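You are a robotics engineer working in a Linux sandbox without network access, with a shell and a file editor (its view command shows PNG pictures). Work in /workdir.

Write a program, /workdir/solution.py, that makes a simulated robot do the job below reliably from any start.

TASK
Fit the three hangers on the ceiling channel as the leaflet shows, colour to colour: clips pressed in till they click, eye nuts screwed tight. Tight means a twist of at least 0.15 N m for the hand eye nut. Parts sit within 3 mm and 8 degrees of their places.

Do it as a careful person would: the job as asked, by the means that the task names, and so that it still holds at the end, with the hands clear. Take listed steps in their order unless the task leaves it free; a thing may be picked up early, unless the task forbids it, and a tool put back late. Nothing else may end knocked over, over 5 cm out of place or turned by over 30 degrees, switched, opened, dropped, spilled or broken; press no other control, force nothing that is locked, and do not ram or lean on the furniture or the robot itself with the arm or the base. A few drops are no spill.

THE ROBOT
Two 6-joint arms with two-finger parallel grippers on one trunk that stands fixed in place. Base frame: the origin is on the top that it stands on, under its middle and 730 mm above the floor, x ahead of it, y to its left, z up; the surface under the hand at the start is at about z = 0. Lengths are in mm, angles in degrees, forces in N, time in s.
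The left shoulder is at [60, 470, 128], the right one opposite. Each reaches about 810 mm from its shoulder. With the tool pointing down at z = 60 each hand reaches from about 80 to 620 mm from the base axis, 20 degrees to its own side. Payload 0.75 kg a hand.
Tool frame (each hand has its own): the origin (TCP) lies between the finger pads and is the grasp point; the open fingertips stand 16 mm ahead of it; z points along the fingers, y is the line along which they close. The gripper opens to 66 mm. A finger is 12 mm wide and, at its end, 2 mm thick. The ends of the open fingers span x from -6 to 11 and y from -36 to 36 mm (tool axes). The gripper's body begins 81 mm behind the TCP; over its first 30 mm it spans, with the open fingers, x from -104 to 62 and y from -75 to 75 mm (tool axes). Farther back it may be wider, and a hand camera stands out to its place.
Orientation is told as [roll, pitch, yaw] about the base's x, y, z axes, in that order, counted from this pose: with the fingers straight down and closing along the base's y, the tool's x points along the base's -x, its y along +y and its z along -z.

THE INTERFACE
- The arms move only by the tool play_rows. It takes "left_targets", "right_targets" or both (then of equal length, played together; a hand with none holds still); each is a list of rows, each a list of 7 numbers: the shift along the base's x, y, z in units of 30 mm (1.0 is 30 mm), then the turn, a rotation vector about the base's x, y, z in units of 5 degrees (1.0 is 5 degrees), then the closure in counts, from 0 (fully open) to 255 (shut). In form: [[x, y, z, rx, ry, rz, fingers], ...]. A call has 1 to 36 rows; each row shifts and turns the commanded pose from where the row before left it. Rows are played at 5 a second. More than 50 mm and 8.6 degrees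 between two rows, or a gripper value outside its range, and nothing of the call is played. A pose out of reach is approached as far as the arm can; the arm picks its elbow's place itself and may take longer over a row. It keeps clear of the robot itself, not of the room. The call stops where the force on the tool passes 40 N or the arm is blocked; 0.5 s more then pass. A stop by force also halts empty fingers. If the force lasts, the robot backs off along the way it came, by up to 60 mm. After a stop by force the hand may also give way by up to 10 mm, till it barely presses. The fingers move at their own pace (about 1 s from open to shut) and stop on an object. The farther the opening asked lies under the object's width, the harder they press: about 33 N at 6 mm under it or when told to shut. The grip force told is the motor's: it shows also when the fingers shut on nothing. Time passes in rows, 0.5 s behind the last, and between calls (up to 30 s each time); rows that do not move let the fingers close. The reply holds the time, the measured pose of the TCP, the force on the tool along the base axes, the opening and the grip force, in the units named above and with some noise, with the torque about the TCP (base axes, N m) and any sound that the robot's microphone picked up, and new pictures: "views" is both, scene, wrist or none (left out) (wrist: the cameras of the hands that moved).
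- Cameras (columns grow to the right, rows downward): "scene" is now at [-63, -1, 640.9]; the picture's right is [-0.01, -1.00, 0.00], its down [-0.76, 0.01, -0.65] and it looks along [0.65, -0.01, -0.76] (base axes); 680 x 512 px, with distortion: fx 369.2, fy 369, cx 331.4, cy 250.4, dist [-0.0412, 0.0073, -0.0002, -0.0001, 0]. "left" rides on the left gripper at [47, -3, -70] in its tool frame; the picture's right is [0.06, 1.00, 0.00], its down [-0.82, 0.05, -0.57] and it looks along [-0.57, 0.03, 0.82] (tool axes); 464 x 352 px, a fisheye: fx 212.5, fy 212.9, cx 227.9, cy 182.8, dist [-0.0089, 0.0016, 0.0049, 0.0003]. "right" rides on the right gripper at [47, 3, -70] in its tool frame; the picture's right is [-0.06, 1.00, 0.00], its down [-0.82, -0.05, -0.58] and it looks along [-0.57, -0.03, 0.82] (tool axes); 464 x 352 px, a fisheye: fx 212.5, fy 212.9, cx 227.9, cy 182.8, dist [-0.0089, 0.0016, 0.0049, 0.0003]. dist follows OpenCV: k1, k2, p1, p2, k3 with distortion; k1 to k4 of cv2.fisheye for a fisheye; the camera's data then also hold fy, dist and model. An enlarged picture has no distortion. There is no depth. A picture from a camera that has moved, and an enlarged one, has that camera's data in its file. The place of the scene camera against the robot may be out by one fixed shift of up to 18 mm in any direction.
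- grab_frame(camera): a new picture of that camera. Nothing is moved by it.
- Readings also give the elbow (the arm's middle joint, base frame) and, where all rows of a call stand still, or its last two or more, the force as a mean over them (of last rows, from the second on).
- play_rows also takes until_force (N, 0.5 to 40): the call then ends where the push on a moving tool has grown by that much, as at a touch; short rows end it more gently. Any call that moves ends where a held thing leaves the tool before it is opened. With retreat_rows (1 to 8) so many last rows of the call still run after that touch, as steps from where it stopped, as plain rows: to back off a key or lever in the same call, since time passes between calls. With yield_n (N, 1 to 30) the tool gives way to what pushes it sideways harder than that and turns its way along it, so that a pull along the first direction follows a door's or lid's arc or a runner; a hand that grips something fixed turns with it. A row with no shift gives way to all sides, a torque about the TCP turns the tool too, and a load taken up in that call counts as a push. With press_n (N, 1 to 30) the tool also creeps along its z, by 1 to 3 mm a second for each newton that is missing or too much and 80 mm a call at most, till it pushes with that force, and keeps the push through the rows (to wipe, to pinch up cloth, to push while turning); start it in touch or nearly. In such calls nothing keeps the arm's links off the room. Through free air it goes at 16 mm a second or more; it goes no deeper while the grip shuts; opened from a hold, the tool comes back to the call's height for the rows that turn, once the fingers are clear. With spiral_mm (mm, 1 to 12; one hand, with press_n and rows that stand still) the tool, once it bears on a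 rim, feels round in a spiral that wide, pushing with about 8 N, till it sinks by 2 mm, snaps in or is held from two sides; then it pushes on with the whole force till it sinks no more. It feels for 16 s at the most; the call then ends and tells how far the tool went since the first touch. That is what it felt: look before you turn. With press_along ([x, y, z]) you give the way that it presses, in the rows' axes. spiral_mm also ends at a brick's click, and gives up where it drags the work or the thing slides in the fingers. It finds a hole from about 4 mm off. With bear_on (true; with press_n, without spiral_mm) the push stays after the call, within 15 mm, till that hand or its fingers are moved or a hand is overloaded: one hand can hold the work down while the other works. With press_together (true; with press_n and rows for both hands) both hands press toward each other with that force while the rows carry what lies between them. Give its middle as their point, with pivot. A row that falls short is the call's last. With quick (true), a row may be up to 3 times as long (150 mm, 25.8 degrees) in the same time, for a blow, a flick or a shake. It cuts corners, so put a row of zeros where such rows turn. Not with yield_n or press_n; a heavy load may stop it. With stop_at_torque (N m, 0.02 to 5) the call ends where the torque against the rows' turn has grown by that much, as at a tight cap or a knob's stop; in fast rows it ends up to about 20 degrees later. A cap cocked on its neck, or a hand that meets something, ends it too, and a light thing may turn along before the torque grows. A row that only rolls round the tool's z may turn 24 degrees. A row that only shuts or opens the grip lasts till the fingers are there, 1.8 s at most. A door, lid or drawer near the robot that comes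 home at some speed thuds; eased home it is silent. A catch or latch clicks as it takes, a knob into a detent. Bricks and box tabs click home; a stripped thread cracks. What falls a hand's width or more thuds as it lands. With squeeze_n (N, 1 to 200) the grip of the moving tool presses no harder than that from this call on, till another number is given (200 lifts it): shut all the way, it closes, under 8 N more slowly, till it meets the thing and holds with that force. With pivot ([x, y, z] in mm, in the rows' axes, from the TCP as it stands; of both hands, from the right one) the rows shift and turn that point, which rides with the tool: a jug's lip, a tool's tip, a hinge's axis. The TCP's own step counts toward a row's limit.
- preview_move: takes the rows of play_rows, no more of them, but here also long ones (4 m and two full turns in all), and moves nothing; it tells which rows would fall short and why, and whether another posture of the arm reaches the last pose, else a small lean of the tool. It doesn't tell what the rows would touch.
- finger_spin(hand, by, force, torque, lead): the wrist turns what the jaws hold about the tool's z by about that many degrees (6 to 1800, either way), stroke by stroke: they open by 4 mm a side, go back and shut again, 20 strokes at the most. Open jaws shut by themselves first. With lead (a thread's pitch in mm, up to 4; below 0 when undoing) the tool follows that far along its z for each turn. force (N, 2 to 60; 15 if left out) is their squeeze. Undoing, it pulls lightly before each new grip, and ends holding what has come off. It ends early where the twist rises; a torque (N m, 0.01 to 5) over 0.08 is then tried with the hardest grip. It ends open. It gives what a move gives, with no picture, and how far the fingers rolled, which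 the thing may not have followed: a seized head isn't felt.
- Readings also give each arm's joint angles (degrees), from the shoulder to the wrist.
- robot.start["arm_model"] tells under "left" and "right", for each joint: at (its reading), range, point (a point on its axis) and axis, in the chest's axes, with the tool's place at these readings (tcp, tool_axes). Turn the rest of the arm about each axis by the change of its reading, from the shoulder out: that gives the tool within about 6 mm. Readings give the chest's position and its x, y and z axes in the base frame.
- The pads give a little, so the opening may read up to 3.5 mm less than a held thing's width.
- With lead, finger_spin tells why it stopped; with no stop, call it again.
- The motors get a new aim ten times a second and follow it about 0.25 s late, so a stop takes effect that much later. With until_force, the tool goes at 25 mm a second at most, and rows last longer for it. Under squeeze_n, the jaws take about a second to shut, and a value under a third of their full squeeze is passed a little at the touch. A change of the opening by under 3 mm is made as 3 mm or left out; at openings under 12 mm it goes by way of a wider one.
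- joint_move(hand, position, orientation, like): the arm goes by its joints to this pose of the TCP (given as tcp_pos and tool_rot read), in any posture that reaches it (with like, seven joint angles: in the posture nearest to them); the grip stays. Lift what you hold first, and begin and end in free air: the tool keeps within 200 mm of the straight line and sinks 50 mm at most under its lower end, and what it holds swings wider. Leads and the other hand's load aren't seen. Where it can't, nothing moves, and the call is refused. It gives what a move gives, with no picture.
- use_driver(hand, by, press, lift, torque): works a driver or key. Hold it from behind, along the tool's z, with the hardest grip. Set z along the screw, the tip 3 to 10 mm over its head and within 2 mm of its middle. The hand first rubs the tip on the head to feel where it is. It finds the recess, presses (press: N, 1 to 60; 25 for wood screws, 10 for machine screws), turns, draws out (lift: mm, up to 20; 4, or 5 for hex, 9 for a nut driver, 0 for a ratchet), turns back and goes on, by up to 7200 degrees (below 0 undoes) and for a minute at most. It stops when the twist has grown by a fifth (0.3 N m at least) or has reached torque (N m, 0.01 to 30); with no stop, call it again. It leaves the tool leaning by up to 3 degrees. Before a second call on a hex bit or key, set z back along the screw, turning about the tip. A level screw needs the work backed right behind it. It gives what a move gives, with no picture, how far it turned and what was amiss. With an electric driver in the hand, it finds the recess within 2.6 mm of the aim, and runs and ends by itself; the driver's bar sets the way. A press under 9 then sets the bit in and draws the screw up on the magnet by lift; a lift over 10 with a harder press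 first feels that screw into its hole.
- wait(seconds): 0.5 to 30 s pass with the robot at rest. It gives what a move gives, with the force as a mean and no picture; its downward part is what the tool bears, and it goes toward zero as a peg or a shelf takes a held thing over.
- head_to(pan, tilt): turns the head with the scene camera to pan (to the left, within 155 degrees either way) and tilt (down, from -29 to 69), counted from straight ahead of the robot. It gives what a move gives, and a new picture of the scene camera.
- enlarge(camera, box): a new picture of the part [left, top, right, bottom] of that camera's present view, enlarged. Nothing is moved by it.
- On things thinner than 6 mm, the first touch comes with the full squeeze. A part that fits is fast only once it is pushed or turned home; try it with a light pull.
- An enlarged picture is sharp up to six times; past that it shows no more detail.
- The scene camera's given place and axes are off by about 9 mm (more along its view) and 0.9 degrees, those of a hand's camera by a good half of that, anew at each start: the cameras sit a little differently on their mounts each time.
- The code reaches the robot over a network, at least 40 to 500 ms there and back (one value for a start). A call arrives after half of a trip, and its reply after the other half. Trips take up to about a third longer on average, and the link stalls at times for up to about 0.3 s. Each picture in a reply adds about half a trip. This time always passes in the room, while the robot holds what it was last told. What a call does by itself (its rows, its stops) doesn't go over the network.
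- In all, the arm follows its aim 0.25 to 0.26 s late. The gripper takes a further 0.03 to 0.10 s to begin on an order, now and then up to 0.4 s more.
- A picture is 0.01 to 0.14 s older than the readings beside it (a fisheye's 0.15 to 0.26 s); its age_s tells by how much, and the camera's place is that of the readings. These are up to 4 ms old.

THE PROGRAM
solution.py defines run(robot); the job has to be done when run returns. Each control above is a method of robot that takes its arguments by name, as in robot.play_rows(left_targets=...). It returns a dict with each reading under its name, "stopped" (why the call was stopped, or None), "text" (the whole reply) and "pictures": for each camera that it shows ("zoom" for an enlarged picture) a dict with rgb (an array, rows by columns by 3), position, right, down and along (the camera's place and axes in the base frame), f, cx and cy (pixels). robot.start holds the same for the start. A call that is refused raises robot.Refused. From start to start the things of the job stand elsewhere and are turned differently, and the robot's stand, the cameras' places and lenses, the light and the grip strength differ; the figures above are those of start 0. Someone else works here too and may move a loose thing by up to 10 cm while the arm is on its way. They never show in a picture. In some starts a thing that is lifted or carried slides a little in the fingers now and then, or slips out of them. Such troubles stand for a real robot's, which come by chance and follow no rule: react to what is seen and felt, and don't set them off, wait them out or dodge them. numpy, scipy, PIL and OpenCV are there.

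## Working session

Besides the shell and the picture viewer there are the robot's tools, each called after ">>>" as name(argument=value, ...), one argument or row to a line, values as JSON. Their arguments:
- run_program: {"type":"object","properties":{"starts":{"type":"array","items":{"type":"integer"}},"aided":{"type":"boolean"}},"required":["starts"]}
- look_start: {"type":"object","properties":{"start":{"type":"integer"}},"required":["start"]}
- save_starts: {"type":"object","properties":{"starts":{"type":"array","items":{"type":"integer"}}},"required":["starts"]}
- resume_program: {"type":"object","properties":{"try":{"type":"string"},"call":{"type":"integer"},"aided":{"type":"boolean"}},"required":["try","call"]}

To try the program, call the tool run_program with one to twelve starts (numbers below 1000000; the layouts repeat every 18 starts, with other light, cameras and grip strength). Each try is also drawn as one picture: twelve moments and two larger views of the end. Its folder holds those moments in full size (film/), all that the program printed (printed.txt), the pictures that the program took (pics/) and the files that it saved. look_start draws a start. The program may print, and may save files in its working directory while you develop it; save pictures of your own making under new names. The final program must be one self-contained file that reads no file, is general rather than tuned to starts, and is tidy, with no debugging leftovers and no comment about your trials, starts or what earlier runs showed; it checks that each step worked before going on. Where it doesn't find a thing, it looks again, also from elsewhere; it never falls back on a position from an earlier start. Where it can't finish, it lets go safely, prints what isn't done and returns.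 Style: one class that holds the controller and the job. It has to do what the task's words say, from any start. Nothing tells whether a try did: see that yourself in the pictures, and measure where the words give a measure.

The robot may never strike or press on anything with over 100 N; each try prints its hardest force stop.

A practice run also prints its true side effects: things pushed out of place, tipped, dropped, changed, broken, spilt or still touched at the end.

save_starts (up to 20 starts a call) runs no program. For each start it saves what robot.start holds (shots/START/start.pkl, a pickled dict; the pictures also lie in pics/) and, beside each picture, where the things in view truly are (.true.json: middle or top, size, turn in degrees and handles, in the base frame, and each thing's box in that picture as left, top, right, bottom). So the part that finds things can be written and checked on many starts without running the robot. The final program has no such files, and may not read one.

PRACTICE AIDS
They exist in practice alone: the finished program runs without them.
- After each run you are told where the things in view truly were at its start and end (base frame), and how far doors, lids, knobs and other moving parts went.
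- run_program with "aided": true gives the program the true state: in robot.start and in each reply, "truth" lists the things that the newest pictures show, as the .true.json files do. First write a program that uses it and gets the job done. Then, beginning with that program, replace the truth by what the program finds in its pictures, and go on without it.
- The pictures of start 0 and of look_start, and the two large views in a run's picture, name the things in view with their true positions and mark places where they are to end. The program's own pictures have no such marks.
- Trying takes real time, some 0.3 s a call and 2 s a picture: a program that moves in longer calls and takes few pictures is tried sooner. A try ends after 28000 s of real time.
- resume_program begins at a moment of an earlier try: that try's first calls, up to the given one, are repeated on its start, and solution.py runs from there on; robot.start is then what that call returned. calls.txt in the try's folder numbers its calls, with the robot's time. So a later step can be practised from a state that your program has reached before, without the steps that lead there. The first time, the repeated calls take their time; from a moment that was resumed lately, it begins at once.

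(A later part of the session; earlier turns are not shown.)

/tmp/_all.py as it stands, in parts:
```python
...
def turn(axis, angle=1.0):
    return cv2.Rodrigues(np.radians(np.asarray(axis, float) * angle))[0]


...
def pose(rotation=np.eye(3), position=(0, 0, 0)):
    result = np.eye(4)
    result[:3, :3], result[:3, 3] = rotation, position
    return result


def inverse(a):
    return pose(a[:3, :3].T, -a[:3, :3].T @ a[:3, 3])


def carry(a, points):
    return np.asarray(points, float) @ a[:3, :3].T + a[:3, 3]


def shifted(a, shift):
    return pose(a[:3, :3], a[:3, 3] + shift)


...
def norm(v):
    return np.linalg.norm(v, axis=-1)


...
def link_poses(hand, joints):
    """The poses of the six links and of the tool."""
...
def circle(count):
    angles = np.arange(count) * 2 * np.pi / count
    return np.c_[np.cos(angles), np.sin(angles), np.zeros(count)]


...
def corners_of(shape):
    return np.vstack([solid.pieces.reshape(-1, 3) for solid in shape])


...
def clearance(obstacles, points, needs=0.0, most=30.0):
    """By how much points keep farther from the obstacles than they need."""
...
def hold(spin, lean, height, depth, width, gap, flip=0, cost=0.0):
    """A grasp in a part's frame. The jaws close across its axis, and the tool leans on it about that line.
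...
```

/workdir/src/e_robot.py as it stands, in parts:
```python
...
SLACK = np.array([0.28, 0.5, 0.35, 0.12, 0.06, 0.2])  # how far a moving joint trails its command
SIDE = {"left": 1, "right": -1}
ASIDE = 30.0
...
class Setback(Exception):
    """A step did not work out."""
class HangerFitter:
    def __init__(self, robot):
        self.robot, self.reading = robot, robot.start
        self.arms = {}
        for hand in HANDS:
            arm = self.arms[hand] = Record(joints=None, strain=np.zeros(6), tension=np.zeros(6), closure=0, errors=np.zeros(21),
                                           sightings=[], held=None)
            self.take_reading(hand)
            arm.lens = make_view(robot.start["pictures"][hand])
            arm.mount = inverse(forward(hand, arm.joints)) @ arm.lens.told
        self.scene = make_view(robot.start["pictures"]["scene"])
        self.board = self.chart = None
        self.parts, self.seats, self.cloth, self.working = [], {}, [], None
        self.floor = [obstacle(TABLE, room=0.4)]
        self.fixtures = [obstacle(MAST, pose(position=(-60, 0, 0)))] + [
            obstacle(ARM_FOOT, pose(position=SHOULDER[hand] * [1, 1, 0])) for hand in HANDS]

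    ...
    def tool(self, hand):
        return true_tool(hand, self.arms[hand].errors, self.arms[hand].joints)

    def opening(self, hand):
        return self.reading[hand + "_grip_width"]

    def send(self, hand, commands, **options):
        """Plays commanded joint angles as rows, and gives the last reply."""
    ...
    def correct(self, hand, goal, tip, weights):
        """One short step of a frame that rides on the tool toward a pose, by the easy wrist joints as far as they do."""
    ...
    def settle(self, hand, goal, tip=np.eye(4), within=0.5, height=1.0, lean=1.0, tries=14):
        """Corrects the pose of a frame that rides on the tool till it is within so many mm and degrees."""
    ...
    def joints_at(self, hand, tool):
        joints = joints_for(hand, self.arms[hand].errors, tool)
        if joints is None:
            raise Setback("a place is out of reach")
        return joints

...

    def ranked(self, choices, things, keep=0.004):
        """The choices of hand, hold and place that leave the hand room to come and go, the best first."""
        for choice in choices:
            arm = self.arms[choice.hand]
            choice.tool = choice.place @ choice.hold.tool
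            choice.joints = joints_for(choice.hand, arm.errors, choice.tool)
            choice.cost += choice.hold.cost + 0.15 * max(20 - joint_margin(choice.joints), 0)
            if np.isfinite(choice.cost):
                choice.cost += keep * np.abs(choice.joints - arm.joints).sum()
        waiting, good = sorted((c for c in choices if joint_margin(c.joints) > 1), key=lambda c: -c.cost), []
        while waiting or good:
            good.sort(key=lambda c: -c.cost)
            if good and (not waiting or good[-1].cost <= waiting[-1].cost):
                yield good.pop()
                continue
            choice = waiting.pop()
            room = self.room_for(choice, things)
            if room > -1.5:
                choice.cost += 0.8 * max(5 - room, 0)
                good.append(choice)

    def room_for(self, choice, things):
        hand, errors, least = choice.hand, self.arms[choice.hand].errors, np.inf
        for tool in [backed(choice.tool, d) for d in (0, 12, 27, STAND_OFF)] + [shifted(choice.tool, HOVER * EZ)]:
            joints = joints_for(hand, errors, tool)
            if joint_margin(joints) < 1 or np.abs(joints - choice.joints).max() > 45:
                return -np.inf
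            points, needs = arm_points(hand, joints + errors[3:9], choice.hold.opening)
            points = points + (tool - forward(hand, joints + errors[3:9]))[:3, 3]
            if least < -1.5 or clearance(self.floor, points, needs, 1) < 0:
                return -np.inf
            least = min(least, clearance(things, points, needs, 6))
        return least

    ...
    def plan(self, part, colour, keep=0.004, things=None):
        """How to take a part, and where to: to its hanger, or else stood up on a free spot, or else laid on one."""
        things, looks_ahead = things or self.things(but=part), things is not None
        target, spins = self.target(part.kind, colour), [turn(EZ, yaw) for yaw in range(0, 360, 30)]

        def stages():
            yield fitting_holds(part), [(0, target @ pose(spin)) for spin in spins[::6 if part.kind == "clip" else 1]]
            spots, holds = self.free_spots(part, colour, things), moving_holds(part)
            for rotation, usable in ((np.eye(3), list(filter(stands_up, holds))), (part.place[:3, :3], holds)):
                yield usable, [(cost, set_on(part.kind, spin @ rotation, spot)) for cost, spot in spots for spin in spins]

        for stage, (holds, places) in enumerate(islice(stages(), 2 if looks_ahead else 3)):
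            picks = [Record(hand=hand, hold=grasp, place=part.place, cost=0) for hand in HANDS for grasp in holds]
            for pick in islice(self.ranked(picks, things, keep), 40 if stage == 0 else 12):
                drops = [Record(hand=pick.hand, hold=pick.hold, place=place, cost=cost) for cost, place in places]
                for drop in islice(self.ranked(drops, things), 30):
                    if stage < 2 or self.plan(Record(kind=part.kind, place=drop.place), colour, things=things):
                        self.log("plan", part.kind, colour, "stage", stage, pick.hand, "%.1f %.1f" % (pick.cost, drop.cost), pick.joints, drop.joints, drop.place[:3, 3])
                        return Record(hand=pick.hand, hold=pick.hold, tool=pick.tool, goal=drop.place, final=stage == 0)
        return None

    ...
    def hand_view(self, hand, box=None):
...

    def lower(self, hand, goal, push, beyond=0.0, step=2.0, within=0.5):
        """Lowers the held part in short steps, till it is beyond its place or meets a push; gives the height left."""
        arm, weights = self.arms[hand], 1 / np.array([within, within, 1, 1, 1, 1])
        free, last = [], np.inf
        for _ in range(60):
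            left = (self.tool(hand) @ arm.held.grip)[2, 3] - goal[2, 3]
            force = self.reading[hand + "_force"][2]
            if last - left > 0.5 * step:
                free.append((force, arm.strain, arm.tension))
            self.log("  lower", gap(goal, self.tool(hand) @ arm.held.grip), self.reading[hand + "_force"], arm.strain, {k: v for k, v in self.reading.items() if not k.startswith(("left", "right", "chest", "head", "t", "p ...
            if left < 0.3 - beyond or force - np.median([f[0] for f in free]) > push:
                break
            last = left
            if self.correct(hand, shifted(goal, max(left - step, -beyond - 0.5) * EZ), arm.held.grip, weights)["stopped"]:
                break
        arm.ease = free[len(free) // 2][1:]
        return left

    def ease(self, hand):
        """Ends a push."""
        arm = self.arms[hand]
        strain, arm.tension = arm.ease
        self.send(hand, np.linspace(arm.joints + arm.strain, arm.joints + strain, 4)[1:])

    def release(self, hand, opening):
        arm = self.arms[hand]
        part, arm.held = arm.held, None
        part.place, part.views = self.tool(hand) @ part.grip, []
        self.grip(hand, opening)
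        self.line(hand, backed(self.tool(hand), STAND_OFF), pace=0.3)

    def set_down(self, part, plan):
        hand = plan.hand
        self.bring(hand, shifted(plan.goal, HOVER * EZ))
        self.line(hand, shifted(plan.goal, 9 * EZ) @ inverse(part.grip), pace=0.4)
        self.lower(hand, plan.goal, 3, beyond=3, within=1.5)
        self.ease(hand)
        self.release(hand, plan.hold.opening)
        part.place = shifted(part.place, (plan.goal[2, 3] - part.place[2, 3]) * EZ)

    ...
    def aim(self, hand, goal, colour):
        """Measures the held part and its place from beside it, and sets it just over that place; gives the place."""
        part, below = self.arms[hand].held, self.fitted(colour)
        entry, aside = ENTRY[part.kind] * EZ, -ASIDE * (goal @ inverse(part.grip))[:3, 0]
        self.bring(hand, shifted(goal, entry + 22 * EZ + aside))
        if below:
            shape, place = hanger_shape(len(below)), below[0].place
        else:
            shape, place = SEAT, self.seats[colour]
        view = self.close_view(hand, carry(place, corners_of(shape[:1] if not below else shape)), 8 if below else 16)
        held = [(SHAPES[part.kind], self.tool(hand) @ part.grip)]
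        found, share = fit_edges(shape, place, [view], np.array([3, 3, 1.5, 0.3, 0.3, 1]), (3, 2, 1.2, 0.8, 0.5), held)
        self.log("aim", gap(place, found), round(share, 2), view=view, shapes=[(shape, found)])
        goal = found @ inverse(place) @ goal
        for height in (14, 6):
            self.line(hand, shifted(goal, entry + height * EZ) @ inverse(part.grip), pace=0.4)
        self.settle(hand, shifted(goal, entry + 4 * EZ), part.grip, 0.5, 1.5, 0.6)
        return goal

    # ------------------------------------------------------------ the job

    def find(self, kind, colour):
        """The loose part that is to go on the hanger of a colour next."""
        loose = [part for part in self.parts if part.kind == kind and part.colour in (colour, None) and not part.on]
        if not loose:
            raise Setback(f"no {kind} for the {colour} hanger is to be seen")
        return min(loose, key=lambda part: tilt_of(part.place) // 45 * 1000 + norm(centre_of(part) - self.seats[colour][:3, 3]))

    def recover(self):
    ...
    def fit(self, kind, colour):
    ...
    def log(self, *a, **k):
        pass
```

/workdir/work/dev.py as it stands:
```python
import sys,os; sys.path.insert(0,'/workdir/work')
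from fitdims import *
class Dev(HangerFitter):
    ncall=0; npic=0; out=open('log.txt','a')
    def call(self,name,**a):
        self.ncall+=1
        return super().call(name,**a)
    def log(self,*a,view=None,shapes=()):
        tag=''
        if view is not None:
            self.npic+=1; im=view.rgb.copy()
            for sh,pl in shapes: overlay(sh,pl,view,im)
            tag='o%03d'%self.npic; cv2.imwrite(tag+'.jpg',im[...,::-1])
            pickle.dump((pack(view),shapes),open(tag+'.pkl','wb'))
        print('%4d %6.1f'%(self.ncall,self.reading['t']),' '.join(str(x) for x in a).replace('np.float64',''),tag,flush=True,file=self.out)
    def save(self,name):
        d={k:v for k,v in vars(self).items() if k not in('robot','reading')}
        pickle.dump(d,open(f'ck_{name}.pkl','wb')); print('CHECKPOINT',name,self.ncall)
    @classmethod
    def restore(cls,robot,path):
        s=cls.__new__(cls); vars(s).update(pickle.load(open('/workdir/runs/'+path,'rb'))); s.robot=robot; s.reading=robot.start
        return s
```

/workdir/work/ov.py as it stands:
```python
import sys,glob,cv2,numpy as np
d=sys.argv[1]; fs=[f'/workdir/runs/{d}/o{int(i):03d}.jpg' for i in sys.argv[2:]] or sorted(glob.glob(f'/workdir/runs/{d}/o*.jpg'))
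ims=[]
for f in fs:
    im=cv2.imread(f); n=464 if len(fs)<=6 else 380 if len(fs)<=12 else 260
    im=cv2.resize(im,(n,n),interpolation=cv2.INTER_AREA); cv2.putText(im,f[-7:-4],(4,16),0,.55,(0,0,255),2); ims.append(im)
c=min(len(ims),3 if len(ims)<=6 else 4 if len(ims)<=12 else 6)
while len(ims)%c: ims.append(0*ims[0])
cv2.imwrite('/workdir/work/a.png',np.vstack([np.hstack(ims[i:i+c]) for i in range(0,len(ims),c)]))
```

View /workdir/work/a.png

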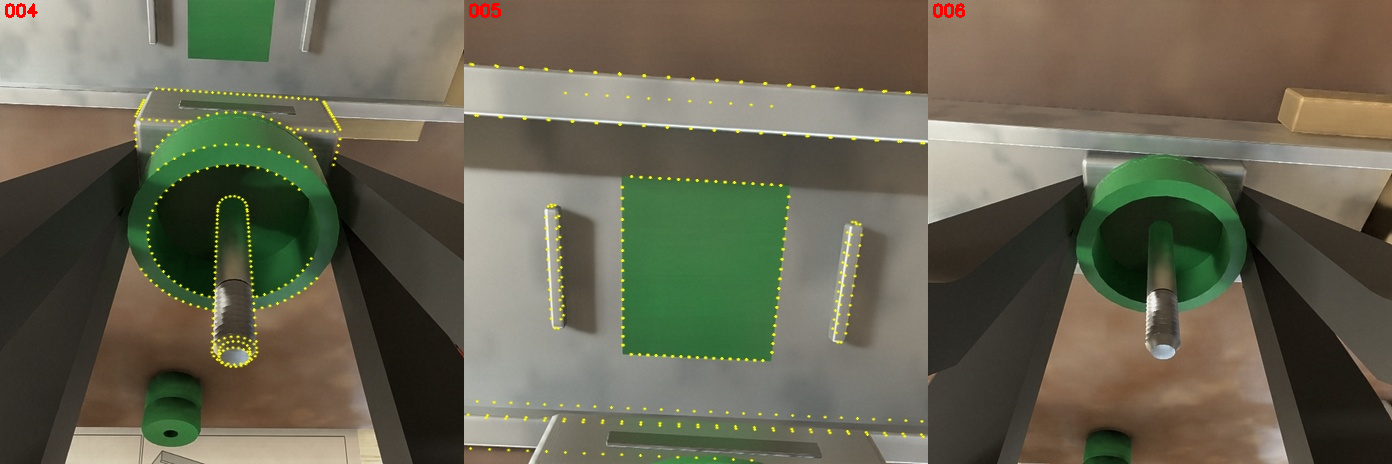

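```bash
cd /workdir; python3 - <<'E'
s=open('src/e_robot.py').read()
a=s.index('    def lower('); b=s.index('    def release(')
s=s[:a]+'''    def height_over(self, hand, goal):
        return (self.tool(hand) @ self.arms[hand].held.grip)[2, 3] - goal[2, 3]

    def lower(self, hand, goal, until, within=0.5):
        """Lowers the held part over a place in short steps, to a height over it or till it touches down."""
        arm, weights = self.arms[hand], 1 / np.array([within, within, 1, 1, 1, 1])
        arm.free, forces, last = arm.strain, [], np.inf
        for _ in range(50):
            error = gap(goal, self.tool(hand) @ arm.held.grip)
            force = self.reading[hand + "_force"][2]
            if last - error[2] > 1:
                arm.free, forces = arm.strain, forces[-4:] + [force]
            self.log("  lower", error, self.reading[hand + "_force"], arm.strain, self.reading.get("heard") or "")
            if error[2] < until + 0.3 or force - np.median(forces) > 4:
                break
            last, step = error[2], 2.0 if norm(error[:2]) < 2 * within else 0.6
            if self.correct(hand, shifted(goal, (error[2] - step) * EZ), arm.held.grip, weights)["stopped"]:
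                break

    def press(self, hand, force):
        """Bears straight down with about that force, by straining each joint for its share of it."""
        arm = self.arms[hand]
        links = link_poses(hand, arm.joints)
        torques = [np.cross(links[-1][:3, 3] - link[:3, 3], -force * EZ) @ link[:3, :3] @ axis / 1000
                   for link, axis in zip(links, AXES)]
        reply = self.send(hand, arm.joints + np.linspace(arm.strain, arm.free + COMPLIANCE * torques, 3)[1:])
        self.log("  press", force, self.tool(hand)[:3, 3], reply[hand + "_force"], reply.get("heard") or "")
        return reply

'''+s[b:]
s=s.replace('''        self.lower(hand, plan.goal, 3, beyond=3, within=1.5)
        self.ease(hand)
''','''        self.lower(hand, plan.goal, -5, within=1.5)
        self.press(hand, 0)
''')
s=s.replace('''SIDE = {''','''COMPLIANCE = 0.21  # degrees per N m
SIDE = {''')
s=s.replace('''    # ------------------------------------------------------------ the job
''','''    def enter(self, hand, goal, colour, depth):
        """Lowers the held part till it is so deep on its hanger, feeling round where it bears on a rim."""
        part, goal = self.arms[hand].held, self.aim(hand, goal, colour)
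        entry = ENTRY[part.kind]
        for offset in np.vstack([np.zeros(3), circle(4), 1.8 * circle(8)]):
            trial = shifted(goal, self.tool(hand)[:3, :3] @ offset)
            if offset.any():
                self.press(hand, 0)
                self.settle(hand, shifted(trial, (self.height_over(hand, goal) + 3) * EZ), part.grip, 0.5, 1.5, 0.8)
            self.lower(hand, trial, 0.5)
            if self.height_over(hand, goal) < entry - depth:
                return goal
        raise Setback(f"the {part.kind} does not go on")

    def fit_clip(self, hand, goal, colour):
        goal = self.enter(hand, goal, colour, 13.5)
        for force in range(8, 37, 4):
            if self.press(hand, force).get("heard"):
                self.press(hand, min(force + 3, 36))
                break
        self.log("left", self.height_over(hand, goal))
        self.press(hand, 0)

    def fit_damper(self, hand, goal, colour):
        goal = self.enter(hand, goal, colour, 5)
        for force in (4, 8, 12, 16):
            self.press(hand, force)
            self.log("left", self.height_over(hand, goal))
        self.press(hand, 0)

    # ------------------------------------------------------------ the job
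''')
s=s.replace('''            room = self.room_for(choice, things)''','''            room = self.room_for(choice, things, sink)''').replace("def ranked(self, choices, things, keep=0.004):","def ranked(self, choices, things, keep=0.004, sink=0.0):")
s=s.replace("def room_for(self, choice, things):","def room_for(self, choice, things, sink):").replace("clearance(self.floor, points, needs, 1) < 0","clearance(self.floor, points - sink * EZ, needs, 1) < 0")
s=s.replace("self.ranked(picks, things, keep), 40","self.ranked(picks, things, keep, sink), 40")
s=s.replace('''
        def stages():''','''        sink = np.clip(clearance(self.floor, carry(part.place, corners_of(SHAPES[part.kind]))) + 0.4, -4, 2)

        def stages():''')
open('src/e_robot.py','w').write(s)
E
cat > solution.py <<'E'
import sys; sys.path.insert(0,'/workdir/work')
from dev import *
def run(robot):
    s=Dev.restore(robot,'014_start0/ck_held.pkl'); p=s.plan_; h=p.hand; part=s.arms[h].held
    s.fit_clip(h,p.goal,'green'); s.release(h,p.hold.opening); part.on='green'
    part,p=s.fit('damper','green'); h=p.hand
    s.fit_damper(h,p.goal,'green'); s.release(h,p.hold.opening); part.on='green'
    s.log('end',view=s.hand_view(h,(150,60,310,220)))
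    s.save('damper')
    part,s.plan_=s.fit('nut','green')
    s.save('nut')
E
```

```text
(no output)
```

>>> resume_program(
  try="014_start0",
  call=62,
)

```text
start 0: the program crashed; ended at 169 s after 33 calls; force stops 0; side effects: hg clip green is still touched; picture: runs/016_start0/film.png
truly, at the start (base frame, mm): rubber damper middle [464.0, -3.0, 28.0], turned -147.0 degrees; rubber damper middle [481.0, -89.0, 28.0], turned 97.0 degrees; rubber damper middle [469.0, -243.0, 28.0], turned 107.0 degrees; hanger clip middle [192.0, 176.0, 36.0], turned 179.0 degrees; hand eye nut middle [226.0, -336.0, 22.0], turned -23.0 degrees; hanger clip middle [402.0, 357.0, 29.0], turned -5.0 degrees; hand eye nut middle [376.0, -440.0, 22.0], turned -175.0 degrees; hanger clip middle [431.0, 144.0, 36.0], turned 39.0 degrees; hand eye nut middle [343.0, -349.0, 22.0], turned -113.0 degrees; orange work t-shirt middle [542.0, 449.0, 44.0], its own corners (two of the hem, then the upper outer ends) [[550.0, 355.0, 4.0], [523.0, 459.0, 2.0], [671.0, 368.0, 12.0], [483.0, 380.0, 1.0]], the middle of its top edge [574.0, 559.0, 4.0], 12% lying open; ceiling channel middle [278.0, -93.0, 24.0], turned -90.0 degrees; hanger kit board middle [348.0, -93.0, 14.0], turned -90.0 degrees
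truly, at the end (base frame, mm): rubber damper middle [464.0, -3.0, 28.0], turned -147.0 degrees; rubber damper middle [481.0, -89.0, 28.0], turned 97.0 degrees; rubber damper middle [469.0, -243.0, 28.0], turned 107.0 degrees; hanger clip middle [278.0, 17.0, 47.0], turned 91.0 degrees; hand eye nut middle [226.0, -336.0, 22.0], turned -23.0 degrees; hanger clip middle [402.0, 357.0, 29.0], turned -5.0 degrees; hand eye nut middle [376.0, -440.0, 22.0], turned -175.0 degrees; hanger clip middle [431.0, 144.0, 36.0], turned 39.0 degrees; hand eye nut middle [343.0, -349.0, 22.0], turned -113.0 degrees; ceiling channel middle [278.0, -93.0, 24.0], turned -90.0 degrees; hanger kit board middle [348.0, -93.0, 14.0], turned -90.0 degrees; hanger leaflet middle [620.0, -93.0, 133.0], turned -90.0 degrees
Traceback (most recent call last):
  File "solution.py", line 5, in run
    s.fit_clip(h,p.goal,'green'); s.release(h,p.hold.opening); part.on='green'
    ~~~~~~~~~~^^^^^^^^^^^^^^^^^^
  File "/tmp/_all.py", line 1496, in fit_clip
    if self.press(hand, force).get("heard"):
       ~~~~~~~~~~^^^^^^^^^^^^^
  File "/tmp/_all.py", line 1438, in press
    reply = self.send(hand, arm.joints + np.linspace(arm.strain, arm.free + COMPLIANCE * torques, 3)[1:])
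                                                                            ~~~~~~~~~~~^~~~~~~~~
TypeError: can't multiply sequence by non-int of type 'float'
```

```bash
cd /workdir; sed -i 's/arm.free + COMPLIANCE \* torques, 3)/arm.free + COMPLIANCE * np.array(torques), 3)/' src/e_robot.py
```

```text
(no output)
```

>>> resume_program(
  try="014_start0",
  call=62,
)

```text
start 0: the program ran to its end; ended at 425 s after 194 calls; force stops 0; side effects: hg eye green is still touched; picture: runs/017_start0/film.png
truly, at the start (base frame, mm): rubber damper middle [464.0, -3.0, 28.0], turned -147.0 degrees; rubber damper middle [481.0, -89.0, 28.0], turned 97.0 degrees; rubber damper middle [469.0, -243.0, 28.0], turned 107.0 degrees; hanger clip middle [192.0, 176.0, 36.0], turned 179.0 degrees; hand eye nut middle [226.0, -336.0, 22.0], turned -23.0 degrees; hanger clip middle [402.0, 357.0, 29.0], turned -5.0 degrees; hand eye nut middle [376.0, -440.0, 22.0], turned -175.0 degrees; hanger clip middle [431.0, 144.0, 36.0], turned 39.0 degrees; hand eye nut middle [343.0, -349.0, 22.0], turned -113.0 degrees; orange work t-shirt middle [542.0, 449.0, 44.0], its own corners (two of the hem, then the upper outer ends) [[550.0, 355.0, 4.0], [523.0, 459.0, 2.0], [671.0, 368.0, 12.0], [483.0, 380.0, 1.0]], the middle of its top edge [574.0, 559.0, 4.0], 12% lying open; ceiling channel middle [278.0, -93.0, 24.0], turned -90.0 degrees; hanger kit board middle [348.0, -93.0, 14.0], turned -90.0 degrees
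truly, at the end (base frame, mm): rubber damper middle [278.0, 18.0, 52.0], turned -146.0 degrees; rubber damper middle [481.0, -89.0, 28.0], turned 97.0 degrees; rubber damper middle [469.0, -243.0, 28.0], turned 107.0 degrees; hanger clip middle [278.0, 17.0, 46.0], turned 90.0 degrees; hand eye nut middle [109.0, 12.0, 76.0], turned -153.0 degrees; hanger clip middle [402.0, 357.0, 29.0], turned -5.0 degrees; hand eye nut middle [376.0, -440.0, 22.0], turned -175.0 degrees; hanger clip middle [431.0, 144.0, 36.0], turned 39.0 degrees; hand eye nut middle [343.0, -349.0, 22.0], turned -113.0 degrees; ceiling channel middle [278.0, -93.0, 24.0], turned -90.0 degrees; hanger kit board middle [348.0, -93.0, 14.0], turned -90.0 degrees
CHECKPOINT damper 171
CHECKPOINT nut 256
```

```bash
cd /workdir/runs/017_start0; grep -v "   \[ *-\?[0-9]" log.txt | cut -c1-200; python3 /workdir/work/ov.py 017_start0
```

```text
  62  137.2   travel left 1 2.9 [18 18] [-61.26  35.32  65.8    0.08  78.96 -58.41] 
  64  140.6 sight left [-0.29  0.09 -0.08  0.04 -0.09 -0.18] [-0.28  0.12 -0.1   0.03 -0.09 -0.16] 
  65  140.6 grip [-0.04  0.54  0.38 -0.45 -0.3  -0.33] [-0.06  0.54  0.41 -0.45 -0.32 -0.34] 0.90 0.89 o004
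  66  140.6 aim [ 0.51  0.12  4.08 -0.01 -0.14  0.07] 0.86 o005
  71  147.8   settled 3 [-0.21 -0.16 -0.17  0.23 -0.2   0.07] 
  71  147.8   lower [ 0.21  0.16 21.17 -0.23  0.2  -0.07] [-0.3, 1.2, 0.3] [ 0.2   0.38 -0.68 -0.98  0.03  0.21]  
  72  148.7   lower [ 0.68 -1.07 20.07 -0.34  0.1  -0.07] [-0.5, 0.5, 0.6] [ 0.22  0.38 -0.53 -1.1   0.13  0.24]  
  73  149.5   lower [ 0.17  0.15 19.36 -0.03  0.29  0.13] [-0.3, 0.5, 0.1] [ 0.16  0.08 -0.66 -1.03  0.31  0.31]  
  74  150.4   lower [-0.15  0.48 19.26  0.07  0.29  0.33] [-0.5, 1.1, 0.3] [ 0.2  -0.   -0.02 -1.19 -0.42  1.07]  
  75  151.2   lower [ 0.13 -0.59 18.27 -0.33  0.2  -0.17] [-0.2, -0.7, 0.4] [ 0.16 -0.02  0.18 -1.04 -0.48  0.9 ]  
  76  152.1   lower [-0.31  0.78 13.56 -0.13  0.19 -0.17] [0.9, -0.2, 0.5] [ 0.18  0.48 -0.7  -0.98  0.34  0.36]  
  77  152.9   lower [-1.06  1.79  8.74  0.37  0.48  0.13] [-0.7, 2.0, 0.2] [ 0.19  0.2  -0.85 -1.09 -0.08  0.46]  
  78  154.0   lower [-0.39  0.82  9.34  0.17  0.39  0.13] [-1.5, 3.2, -0.9] [ 0.16 -0.07 -0.71 -0.97 -0.54  0.96]  
  79  154.9   lower [ 1.26 -2.57  8.94 -0.64  0.01  0.03] [-0.5, -0.2, 0.2] [ 0.16 -0.27 -0.06 -1.03 -0.43  1.02]  
  80  155.7   lower [ 0.28 -1.27  8.04 -0.34  0.1   0.03] [1.3, -0.5, 0.2] [ 0.22 -0.27 -0.42 -1.04  0.31  0.97]  
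  81  156.6   lower [-0.74  0.47  7.74  0.07  0.29  0.03] [0.8, -0.8, -0.9] [ 0.21 -0.25 -0.5  -0.86  0.27  0.86]  
  82  157.4   lower [-0.7   1.    5.13  0.37  0.38 -0.07] [-0.8, 1.4, 0.0] [ 0.18  0.1  -0.44 -0.78 -0.18  0.73]  
  83  158.3   lower [ 0.71 -0.59  5.13  0.06 -0.01 -0.07] [1.2, -0.4, 0.7] [ 0.21 -0.21 -0.35 -0.98 -0.09  0.64]  
  84  159.1   lower [-0.27  0.68  2.13  0.06  0.09 -0.07] [-0.1, -1.4, 0.3] [ 0.18 -0.22 -0.45 -1.17  0.17  0.63]  
  85  160.0   lower [ 0.51 -0.62  1.73 -0.24 -0.   -0.07] [0.6, -0.1, 0.9] [ 0.14  0.24 -0.56 -1.06  0.2   0.54]  
  86  160.8   lower [-0.64  0.42 -1.19  0.17  0.29 -0.07] [1.0, 1.9, 0.9] [ 0.18  0.28 -0.75 -1.1   0.28  0.52]  
  87  161.9   press 8 [265.58  27.34  42.57] [0.0, 0.5, 8.5]  
  88  162.9   press 12 [265.68  27.35  42.37] [-0.1, 0.7, 12.1]  
  89  164.0   press 16 [265.78  27.15  41.36] [0.7, 1.4, 15.1] snap 
  90  165.1   press 19 [265.78  27.16  41.26] [-0.1, 1.3, 19.3]  
  90  165.1 left -2.8019694523547223 
  91  166.1   press 0 [265.88  27.06  41.36] [-1.6, 3.4, 1.4]  
  93  169.6 plan damper green stage 1 left 1.1 2.7 [-51.72  47.53  53.61   7.99  60.2  -20.17] [-58.19  33.99  78.56  19.75  57.75 -63.  ] [377.32  61.05  15.  ] 
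  94  171.1   travel left 2 2.0 [13.1 18. ] [-52.29  41.71  56.26   7.96  63.42 -20.3 ] 
  97  175.4 inspect damper [-0.4   0.95  0.02] tilt 0.0 fit 0.67 edges 0.55 o006
  97  175.4 plan damper green stage 1 left 2.1 2.8 [-51.67  47.43  53.75   7.9   60.35 -20.49] [-54.87  29.76  86.04  10.79  46.31 -26.72] [377.32  61.05  15.  ] 
 100  180.6   settled 1 [-0.24  0.11 -1.01  0.56 -0.42 -0.21] 
 106  187.2   settled 5 [-0.41  0.19  0.46 -0.11  0.47 -0.18] 
 107  188.6 closed 27.4 32.8 [-0.21  0.1   2.16 -0.03  0.42 -0.15] 
 108  190.7   travel left 1 10.4 [18 18] [-54.85  26.85  82.84   9.85  52.33 -25.26] 
 111  193.4 grip [-1.01  0.42 -0.62  0.03  0.22 -0.01] [-1.03  0.42 -0.6   0.05  0.25 -0.02] 0.68 0.71 o007
 112  196.1   lower [-1.6  -0.75 13.85 -0.29 -0.27 -0.15] [1.0, 0.0, 1.0] [ 0.37  0.43 -0.86 -0.7   0.6   0.37]  
 113  197.0   lower [-0.42 -0.12 11.64 -0.11 -0.51  0.15] [-0.1, 1.0, 0.7] [ 0.25  0.43 -1.09 -0.71  0.69  0.5 ]  
 114  197.8   lower [-0.87  1.27  8.71  0.4  -0.24  0.16] [-0.7, 1.9, -0.7] [ 0.15  0.35 -1.1  -0.69  0.28  0.69]  
 115  198.8   lower [-0.36 -1.45  7.02 -0.21 -0.32  0.09] [0.3, 0.7, 0.2] [ 0.13  0.36 -1.16 -0.53  0.55  0.51]  
 116  199.7   lower [ 0.96 -0.74  6.93 -0.01 -0.69 -0.07] [0.1, 0.6, 0.7] [ 0.1   0.55 -1.23 -0.6   0.96  0.39]  
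 117  200.6   lower [-1.22  1.62  1.96  0.75  0.13  0.29] [-1.2, 1.5, 0.1] [ 0.09  0.35 -1.15 -0.82  0.47  0.54]  
 118  201.6   lower [ 0.49 -0.77  1.9  -0.11 -0.51  0.26] [0.7, -0.5, 0.1] [ 0.1   0.16 -0.63 -0.63  0.22  0.64]  
 119  202.5   lower [ 0.07 -1.07  0.39 -0.05 -0.42  0.16] [-0.5, 1.0, 1.1] [ 0.13  0.37 -0.81 -0.9   0.57  1.19]  
 120  203.3   lower [-0.12 -0.85 -0.11  0.02 -0.47  0.09] [-1.7, -0.1, 2.4] [ 0.14  0.57 -0.99 -0.71  0.78  1.08]  
 121  204.2   lower [-0.1  -0.81 -0.11  0.1  -0.53  0.13] [-2.1, 1.9, 6.8] [ 0.16  0.86 -0.94 -0.74  0.77  0.86]  
 122  205.2   press 0 [374.8   60.93  37.1 ] [-0.3, 1.1, 5.1]  
 124  208.6 plan damper green stage 0 left 0.3 1.5 [-52.19  41.6   61.26   0.57  76.97 -27.79] [-64.16  33.43  71.08   0.1   76.32 -11.42] [266.28  27.45  39.58] 
 125  209.7   travel left 1 2.0 [14.1 18. ] [-52.23  39.7   55.99   0.56  84.13 -27.77] 
 127  212.6 sight left [ 0.17 -0.65  0.8   0.05 -0.06 -0.06] [ 0.12 -0.6   0.6   0.07 -0.04 -0.06] 
 128  212.6 inspect damper [-0.01  0.56  0.87] tilt 0.3 fit 0.78 edges 0.78 o008
 128  212.6 plan damper green stage 0 left 1.4 1.3 [-51.99  41.46  61.37   0.16  77.02 -27.64] [-64.17  33.44  71.1    0.09  76.31 -41.43] [266.28  27.45  39.58] 
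 130  216.4   settled 0 [-0.88  0.33 -1.3   0.11  0.07 -0.08] 
 135  221.7   settled 4 [ 0.34 -0.12  0.55 -0.18 -0.36 -0.18] 
 136  223.2 closed 27.7 33.1 [ 1.02  0.41 -1.05  0.1  -0.47 -0.18] 
 137  225.2   travel left 1 1.1 [18. 18.] [-61.93  36.8   54.24   0.12  89.82 -39.19] 
 139  227.9 sight left [-0.94 -0.11 -0.28  0.08 -0.13 -0.18] [-0.87 -0.07 -0.25  0.07 -0.14 -0.17] 
 140  227.9 grip [-0.89 -0.22  1.5   1.23 -0.22 -0.  ] [-1.3  -0.    2.1   0.92 -0.37  0.  ] 0.76 0.79 o009
 141  227.9 aim [ 0.43 -0.32  0.74 -0.44  0.03  0.15] 0.96 o010
 154  242.0   settled 11 [ 0.06 -0.4  -0.41 -0.07  0.04  0.01] 
 154  242.0   lower [-0.06  0.4  40.11  0.07 -0.04 -0.01] [-1.4, 2.9, -0.5] [ 0.3  -0.09 -0.55 -0.85 -0.21  0.3 ]  
 155  242.9   lower [ 0.71 -1.49 36.3  -0.16 -0.07 -0.  ] [0.1, 0.3, 1.0] [ 0.27  0.29 -0.61 -0.78  0.31  0.28]  
 156  243.7   lower [ 0.22 -0.57 35.49  0.1   0.05 -0.01] [0.2, 0.2, -0.6] [ 0.28 -0.01 -0.65 -0.76  0.68  0.3 ]  
 157  244.6   lower [-0.57  0.45 34.49  0.36  0.16 -0.01] [1.0, -2.4, 0.2] [ 0.31 -0.11  0.01 -0.75  0.16  0.3 ]  
 158  245.4   lower [-0.57  0.45 33.49  0.36  0.16 -0.11] [0.6, -2.1, 1.9] [ 0.29 -0.2   0.25 -0.6  -0.3   0.13]  
 159  246.3   lower [-0.13  0.35 29.19  0.16 -0.08  0.2 ] [0.9, -1.8, -0.4] [ 0.3  -0.16 -0.27 -0.63  0.23  0.32]  
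 160  247.2   lower [-0.34 -0.01 28.79  0.07 -0.04 -0.  ] [0.1, -0.6, 1.1] [ 0.3  -0.19  0.04 -0.69 -0.18  0.71]  
 161  248.0   lower [-0.06 -0.   24.39 -0.1  -0.2  -0.1 ] [0.7, -1.9, 0.7] [ 0.28 -0.2  -0.36 -0.61  0.38  0.38]  
 162  248.9   lower [-0.14  0.04 23.89 -0.01 -0.23 -0.1 ] [0.0, 1.4, 3.3] [ 0.32  0.45 -0.53 -0.75  0.31  0.26]  
 163  249.7   lower [-0.04 -0.05 23.89 -0.01 -0.23 -0.1 ] [-1.5, 2.1, 7.1] [ 0.29  0.75 -0.57 -0.65  0.19  0.11]  
 164  250.8   press 4 [265.44  27.09  94.17] [0.2, -2.5, 6.8]  
 164  250.8 left 23.89434565473408 
 165  251.8   press 8 [265.44  27.19  94.17] [-0.5, -0.8, 6.6]  
 165  251.8 left 23.894988705583415 
 166  252.9   press 12 [265.34  27.28  94.17] [-0.6, 0.0, 10.3]  
 166  252.9 left 23.895937306868163 
 167  253.9   press 16 [265.24  27.38  94.17] [0.6, -1.4, 14.8]  
 167  253.9 left 23.89945940135678 
 168  255.0   press 0 [265.12  27.98  94.07] [-0.1, -0.5, 0.2]  
 171  258.3 end o011
 171  258.3 plan nut green stage 1 right 4.6 4.0 [ 75.51  16.82 120.56  57.84  16.37 103.58] [  68.04   24.49  119.07  101.9    46.11 -138.83] [98.33 18.73  0.  ] 
 171  258.3 plan nut green stage 2 right 4.3 8.0 [ 40.96 -11.99 144.53   0.75  46.46 -28.92] [ 81.54  28.61  90.41   0.4   59.89 -18.04] [120.8   23.5   13.85] 
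 171  258.3   travel left 1 9.4 [18 18] [ 13.78 -20.91 101.29   0.11  99.78  18.11] 
 172  265.2   travel right 1 12.0 [18 18] [ 25.35 -28.26 120.31   0.    87.95  25.35] 
 174  268.3 sight right [-4.29  4.64  4.4  -1.55 -2.03  3.68] [-0.05  0.96  0.03  0.04 -0.01 -0.  ] 
 174  268.3   travel right 1 12.0 [18 18] [ 29.66  -0.74 101.74  17.64  92.81 -37.84] 
 176  274.2 sight right [ 4.18  0.68 -1.9   0.22  0.4  -0.4 ] [ 0.03  0.01  0.01 -0.    0.01 -0.01] 
 176  274.2   travel right 1 12.0 [18 18] [ 67.    -0.39 101.27 -12.94  82.45 -77.06] 
 178  280.7 sight right [-1.9  -0.35 -0.55  0.25  0.14 -0.05] [-0.09  0.01 -0.06  0.01 -0.01 -0.03] 
 178  280.7   travel right 1 12.0 [18 18] [ 75.14  -0.86 109.75 -36.48  64.26  53.81] 
 180  288.5 sight right [-0.   -0.28 -0.42  0.03  0.   -0.01] [ 0.01 -0.14 -0.3   0.03 -0.03  0.  ] 
 180  288.5   travel right 1 12.0 [18 18] [ 53.69   6.36  96.8    8.55 101.59 107.06] 
 182  295.5 sight right [-0.81  0.05  0.42  0.09 -0.03  0.09] [-0.23 -0.09  0.27  0.07 -0.02  0.05] 
 182  295.5   travel right 1 12.0 [18 18] [ 35.71  -4.7  111.06  -8.68  91.44 150.64] 
 184  300.9 sight right [ 0.17  0.21 -0.35 -0.09  0.09 -0.03] [ 0.14  0.13 -0.2  -0.05  0.04 -0.02] 
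 184  300.9   travel right 1 12.0 [18 18] [ 29.38 -30.92 144.     0.03  21.48  44.3 ] 
 186  308.3 sight right [-0.49 -0.37  0.18 -0.07 -0.1   0.03] [-0.28 -0.19  0.07 -0.04 -0.06  0.03] 
 187  310.6   travel right 1 7.6 [18 18] [ 37.16 -19.49 140.52   2.52  58.65 -29.05] 
 189  316.3 sight right [ 0.38 -0.24 -0.02 -0.01  0.12 -0.04] [ 0.29 -0.13 -0.   -0.01  0.08 -0.03] 
 190  316.3 inspect nut [-0.4   0.76  0.75] tilt 96.8 fit 0.54 edges 0.56 o012
 190  316.3 plan nut green stage 1 right 3.5 5.3 [ 68.55  21.19 109.02  40.73  41.09  95.45] [  63.5    26.55  121.06  108.28   54.34 -144.76] [98.33 18.73  0.  ] 
 190  316.3 plan nut green stage 2 right 7.0 7.8 [ 38.15 -11.93 144.22   1.7   48.52 -26.86] [ 79.47  28.2   91.23   1.66  61.38 -45.54] [102.49  15.48  12.27] 
 192  321.5   settled 0 [-0.26 -0.3  -0.37 -0.14  0.19  0.04] 
 195  324.8   settled 2 [-0.07 -0.03 -0.35  0.09 -0.15 -0.12] 
 196  326.3 closed 4.5 33.4 [-0.34 -0.58  0.03 -0.02  0.11 -0.23] 
 197  328.4   travel right 1 10.6 [18 18] [ 79.48  24.8   88.4    1.67  67.6  -45.56] 
 199  332.9 sight right [ 0.5   0.2  -0.14 -0.01  0.14 -0.01] [ 0.23  0.03 -0.07  0.02  0.12 -0.01] 
 200  332.9 grip [ 0.31  0.14  0.47  0.05 -0.39  0.45] [ 0.3   0.17  0.45  0.1  -0.68  0.4 ] 0.89 0.88 o013
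 201  335.6   lower [-0.    0.05  8.67  0.17  0.08 -0.1 ] [-0.8, 0.5, 0.0] [ 0.83  0.21 -0.26 -0.82 -0.04  0.6 ]  
 202  336.4   lower [-0.17 -0.9   5.86 -0.25  0.14 -0.1 ] [0.3, 0.0, 0.3] [ 0.74  0.13 -0.44 -0.78 -0.26  0.51]  
 203  337.3   lower [-0.45 -0.64  3.46 -0.26  0.15  0.01] [-0.2, -1.0, 0.5] [ 0.67  0.12 -0.59 -0.81 -0.37  0.45]  
 204  338.1   lower [-0.1   1.47  2.76  0.16  0.09  0.12] [0.1, 0.0, -0.1] [ 0.68  0.18 -0.46 -0.95 -0.26  0.89]  
 205  339.0   lower [0.09 1.09 1.12 0.3  0.08 0.14] [0.0, 1.1, 1.4] [ 0.7  -0.09 -0.2  -1.07 -0.04  1.15]  
 206  340.0   lower [-0.09  0.46 -0.51  0.02  0.12  0.13] [-0.1, 0.0, 0.3] [ 0.67  0.2  -0.35 -1.05  0.15  1.3 ]  
 207  340.8   lower [-0.05  0.4  -1.11  0.02  0.12  0.04] [0.0, -0.2, 8.5] [ 0.67 -0.08  0.18 -1.11 -0.44  1.42]  
 208  341.9   press 0 [125.37 -12.32  16.79] [0.9, -0.3, 2.7]  
 210  345.4 plan nut green stage 1 right 3.4 5.1 [ 68.57  21.18 109.07  40.91  41.    95.38] [  63.49   26.55  121.04  108.15   54.39 -144.68] [98.33 18.73  0.  ] 
 211  346.7   travel right 1 6.0 [18 18] [ 65.81  14.99 109.69  37.51  46.76  97.76] 
 214  357.1 sight right [ 0.11 -0.33 -0.11  0.12  0.29  0.02] [ 0.37 -0.33 -0.14  0.12  0.24  0.01] 
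 215  357.1 inspect nut [ 0.93 -0.03 -2.07] tilt 96.4 fit 0.65 edges 0.80 o014
 215  357.1 plan nut green stage 1 right 4.7 4.9 [ 68.69  21.75 108.73  40.26  40.84  95.76] [  64.18   26.25  121.89  110.77   53.34 -145.81] [98.33 18.73  0.  ] 
 217  361.5   settled 0 [-0.3   0.64  0.7   0.23  0.4   0.45] 
 225  370.3   settled 6 [-1.29 -0.82 -1.67 -0.04  0.19  0.08] 
 226  371.7 closed 4.5 33.1 [ 0.21 -1.76 -1.65 -0.62 -0.03  0.16] 
 227  373.8   travel right 1 4.7 [18 18] [  63.95   19.61  121.91  105.58   51.6  -137.69] 
 230  384.0 sight right [ 0.64 -0.14 -1.29  0.5   0.55  0.14] [ 0.71 -0.24 -1.36  0.49  0.53  0.13] 
 231  384.0 grip [ 0.43  0.71 -0.45 -0.21  1.02  0.51] [-0.97  0.82  0.33 -0.32  0.07  0.8 ] 0.59 0.82 o015
 232  386.6   lower [-0.28  0.55  8.91  0.14 -0.29  0.25] [-1.4, -2.3, 0.8] [ 0.01 -0.37 -0.46  0.68 -0.56 -0.58]  
 233  387.4   lower [ 0.27 -0.2   7.55 -0.46 -0.2  -0.13] [-1.4, -2.1, -0.1] [ 0.1  -0.54 -0.37  0.22 -0.6  -0.15]  
 234  388.5   lower [ 0.08  0.14  5.57 -0.36 -0.18 -0.01] [-0.2, -1.0, 1.7] [ 0.2  -0.3  -0.14  0.74 -0.31 -0.89]  
 235  389.3   lower [-0.09  0.75  5.24  0.11 -0.21  0.05] [0.2, -0.5, 1.1] [ 0.25 -0.15 -0.17  0.59 -0.46 -0.63]  
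 236  390.2   lower [-0.31 -0.06  4.19 -0.27 -0.13  0.2 ] [0.1, 0.0, -0.1] [ 0.31 -0.45 -0.06  0.46 -0.89 -0.26]  
 237  391.0   lower [ 0.64  0.26  1.82 -0.22 -0.21 -0.17] [-0.4, 0.9, 1.4] [ 0.28 -0.12 -0.19  0.4  -0.57 -0.41]  
 238  391.9   lower [ 1.62  0.81 -0.05 -0.08 -0.26 -0.34] [0.2, -0.4, 0.4] [ 0.35 -0.09 -0.1   0.18 -0.33 -0.27]  
 239  392.8   lower [-1.88  0.41 -0.67  0.27  0.38  0.4 ] [-0.5, 0.4, 4.1] [ 0.29 -0.17 -0.05 -0.   -0.95 -0.32]  
 240  393.6   lower [-1.76  0.47 -0.68  0.15  0.4   0.19] [-1.9, -0.6, 7.0] [ 0.22 -0.34 -0.15 -0.04 -1.55 -0.27]  
 241  394.6   press 0 [101.67   9.65  38.52] [-0.2, 0.5, 2.1]  
 243  397.9 plan nut green stage 0 left 1.3 0.8 [ -83.69   24.57   86.48   -0.28   69.26 -109.73] [-64.24  30.98  54.02   0.31  95.55  28.67] [266.34  27.86 112.12] 
 243  397.9   travel right 1 2.0 [ 0.5 18. ] [-21.81 -24.49 104.16   1.82 100.96 -18.29] 
 245  407.4   travel left 1 1.1 [18.  17.1] [ -83.66   21.98   81.64   -0.27   76.69 -109.75] 
 247  413.5 sight left [-0.62  0.52 -1.17  0.11 -0.08  0.03] [-0.34  0.3  -0.98  0.08 -0.05  0.03] 
 248  413.5 inspect nut [ 1.68 -2.09  1.16] tilt 0.1 fit 0.54 edges 0.61 o016
 248  413.5 plan nut green stage 0 left 1.9 0.3 [ -83.7    24.77   85.89    0.15   69.42 -107.46] [ -64.22   30.99   53.98    0.28   95.54 -121.31] [266.34  27.86 112.12] 
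 251  418.3   settled 1 [ 0.1  -0.59  0.76 -0.79  0.56  0.21] 
 254  421.7   settled 2 [ 0.41 -0.17  0.12 -0.26  0.37 -0.19] 
 255  423.1 closed 5.0 32.6 [-0.49 -0.3   0.22 -0.3   0.46 -0.19] 
```

View /workdir/work/a.png

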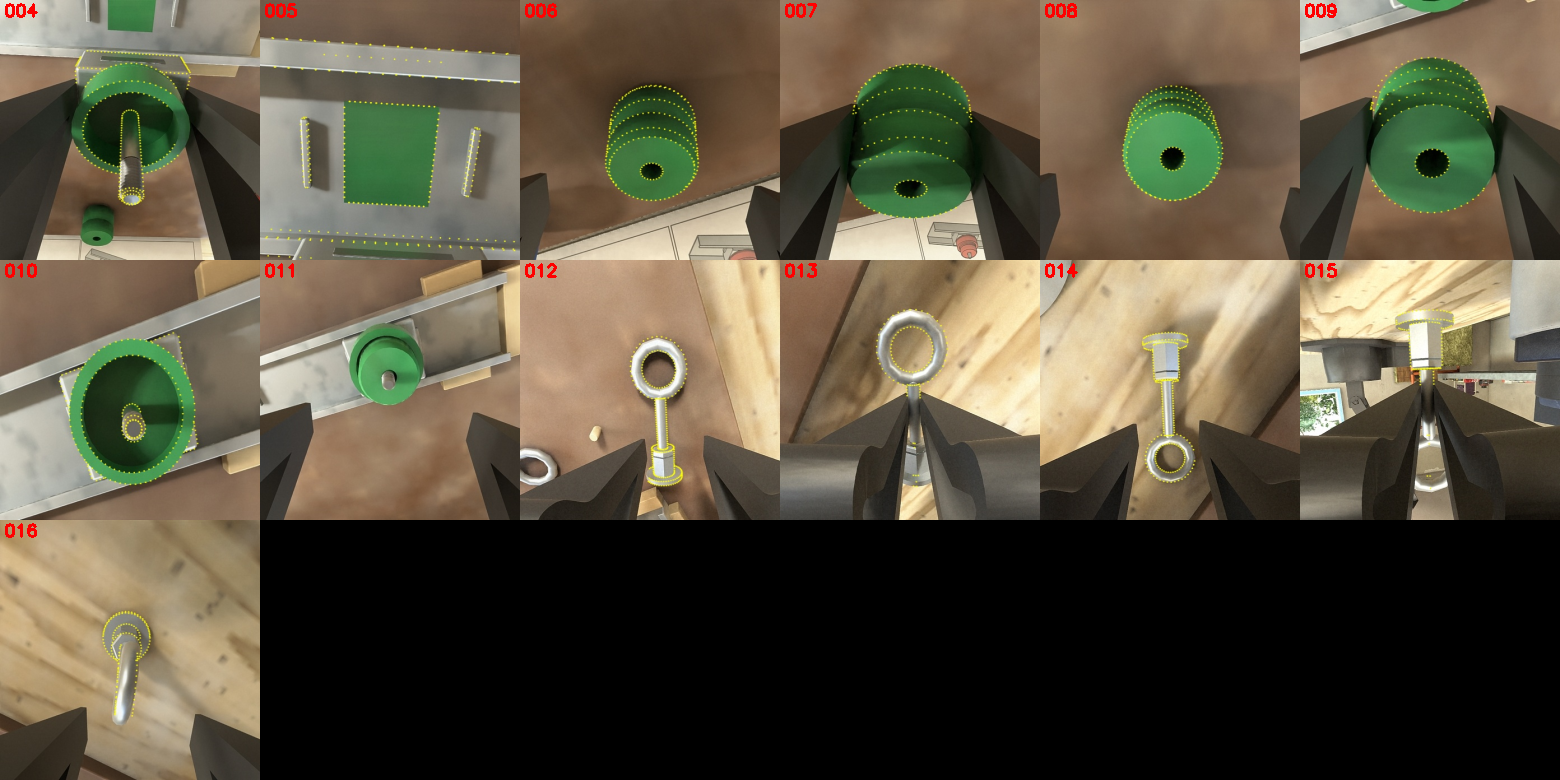

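```bash
cd /workdir; python3 - <<'E'
s=open('src/e_robot.py').read()
a=s.index('    def lower('); b=s.index('    def release(')
s=s[:a]+'''    def force(self, hand):
        return self.reading[hand + "_force"] - self.arms[hand].zero

    def lower(self, hand, goal, until, within=0.5):
        """Lowers the held part over a place in short steps, to a height over it or till it touches down."""
        arm, weights = self.arms[hand], 1 / np.array([within, within, 1, 1, 1, 1])
        free, last = [], np.inf
        for _ in range(50):
            error = gap(goal, self.tool(hand) @ arm.held.grip)
            if last - error[2] > 1:
                free.append(self.reading[hand + "_force"])
                arm.zero = np.clip(np.median(free, 0), -1.5, 1.5)
            self.log("  lower", error, self.reading[hand + "_force"], arm.strain, self.reading.get("heard") or "")
            if error[2] < until + 0.3 or (self.force(hand)[2] > 3.5 and last - error[2] < 0.5):
                break
            last, step = error[2], 2.0 if norm(error[:2]) < 2 * within else 0.6
            if self.correct(hand, shifted(goal, (error[2] - step) * EZ), arm.held.grip, weights)["stopped"]:
                break

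    def bearing(self, hand, force):
        """The strain of the joints at which the tool bears straight down with about that force."""
        arm = self.arms[hand]
        links, change = link_poses(hand, arm.joints), (self.force(hand) - force * EZ) * [0.5, 0.5, 1]
        torques = [np.cross(links[-1][:3, 3] - link[:3, 3], change) @ link[:3, :3] @ axis / 1000
                   for link, axis in zip(links, AXES)]
        return arm.strain + COMPLIANCE * np.array(torques)

    def press(self, hand, force):
        arm = self.arms[hand]
        reply = self.send(hand, arm.joints + np.linspace(arm.strain, self.bearing(hand, force), 3)[1:])
        self.log("  press", force, self.tool(hand)[:3, 3], reply[hand + "_force"], reply.get("heard") or "")
        return reply

    def spin(self, hand, to, rate, **options):
        """Turns the tool about its own z, till the last joint reads so many degrees."""
        arm = self.arms[hand]
        command, by = arm.joints + arm.strain, to - arm.joints[5]
        turns = np.linspace(0, by, int(abs(by) / rate) + 2)[1:]
        return self.send(hand, command + turns[:, None] * np.eye(6)[5], **options)

'''+s[b:]
s=s.replace("sightings=[], held=None)","sightings=[], held=None, zero=np.zeros(3))")
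s=s.replace("np.array([3, 3, 1.5, 0.3, 0.3, 1]), (3, 2, 1.2, 0.8, 0.5), held)","np.array([3, 3, 1 if below else 0.15, 0.2, 0.2, 1]), (3, 2, 1.2, 0.8, 0.5), held)")
open('src/e_robot.py','w').write(s)
E
cat > solution.py <<'E'
import sys; sys.path.insert(0,'/workdir/work')
from dev import *
def run(robot):
    s=Dev.restore(robot,'017_start0/ck_nut.pkl'); p=s.plan_; h=p.hand; arm=s.arms[h]; part=arm.held; arm.zero=np.zeros(3)
    j6=s.joints_at(h,p.goal@inverse(part.grip))[5]
    goal=s.enter(h,p.goal@pose(turn(EZ,j6+160)),'green',1)
    s.goal_=goal; s.save('on')
    s.log('on',view=s.hand_view(h,(150,10,310,170)))
    s.press(h,4)
    for to in range(-120,161,40):
        r=s.spin(h,to,20,stop_at_torque=0.2)
        s.log('spin',to,arm.joints[5],gap(goal,s.tool(h)@part.grip)[:3],r[h+'_force'],r[h+'_moment'],arm.strain,s.opening(h),r.get('heard'))
        s.press(h,4)
    s.save('turned')
    for f in (0,-3,-5): s.press(h,f)
    s.log('on',view=s.hand_view(h,(150,10,310,170)))
E
```

```text
(no output)
```

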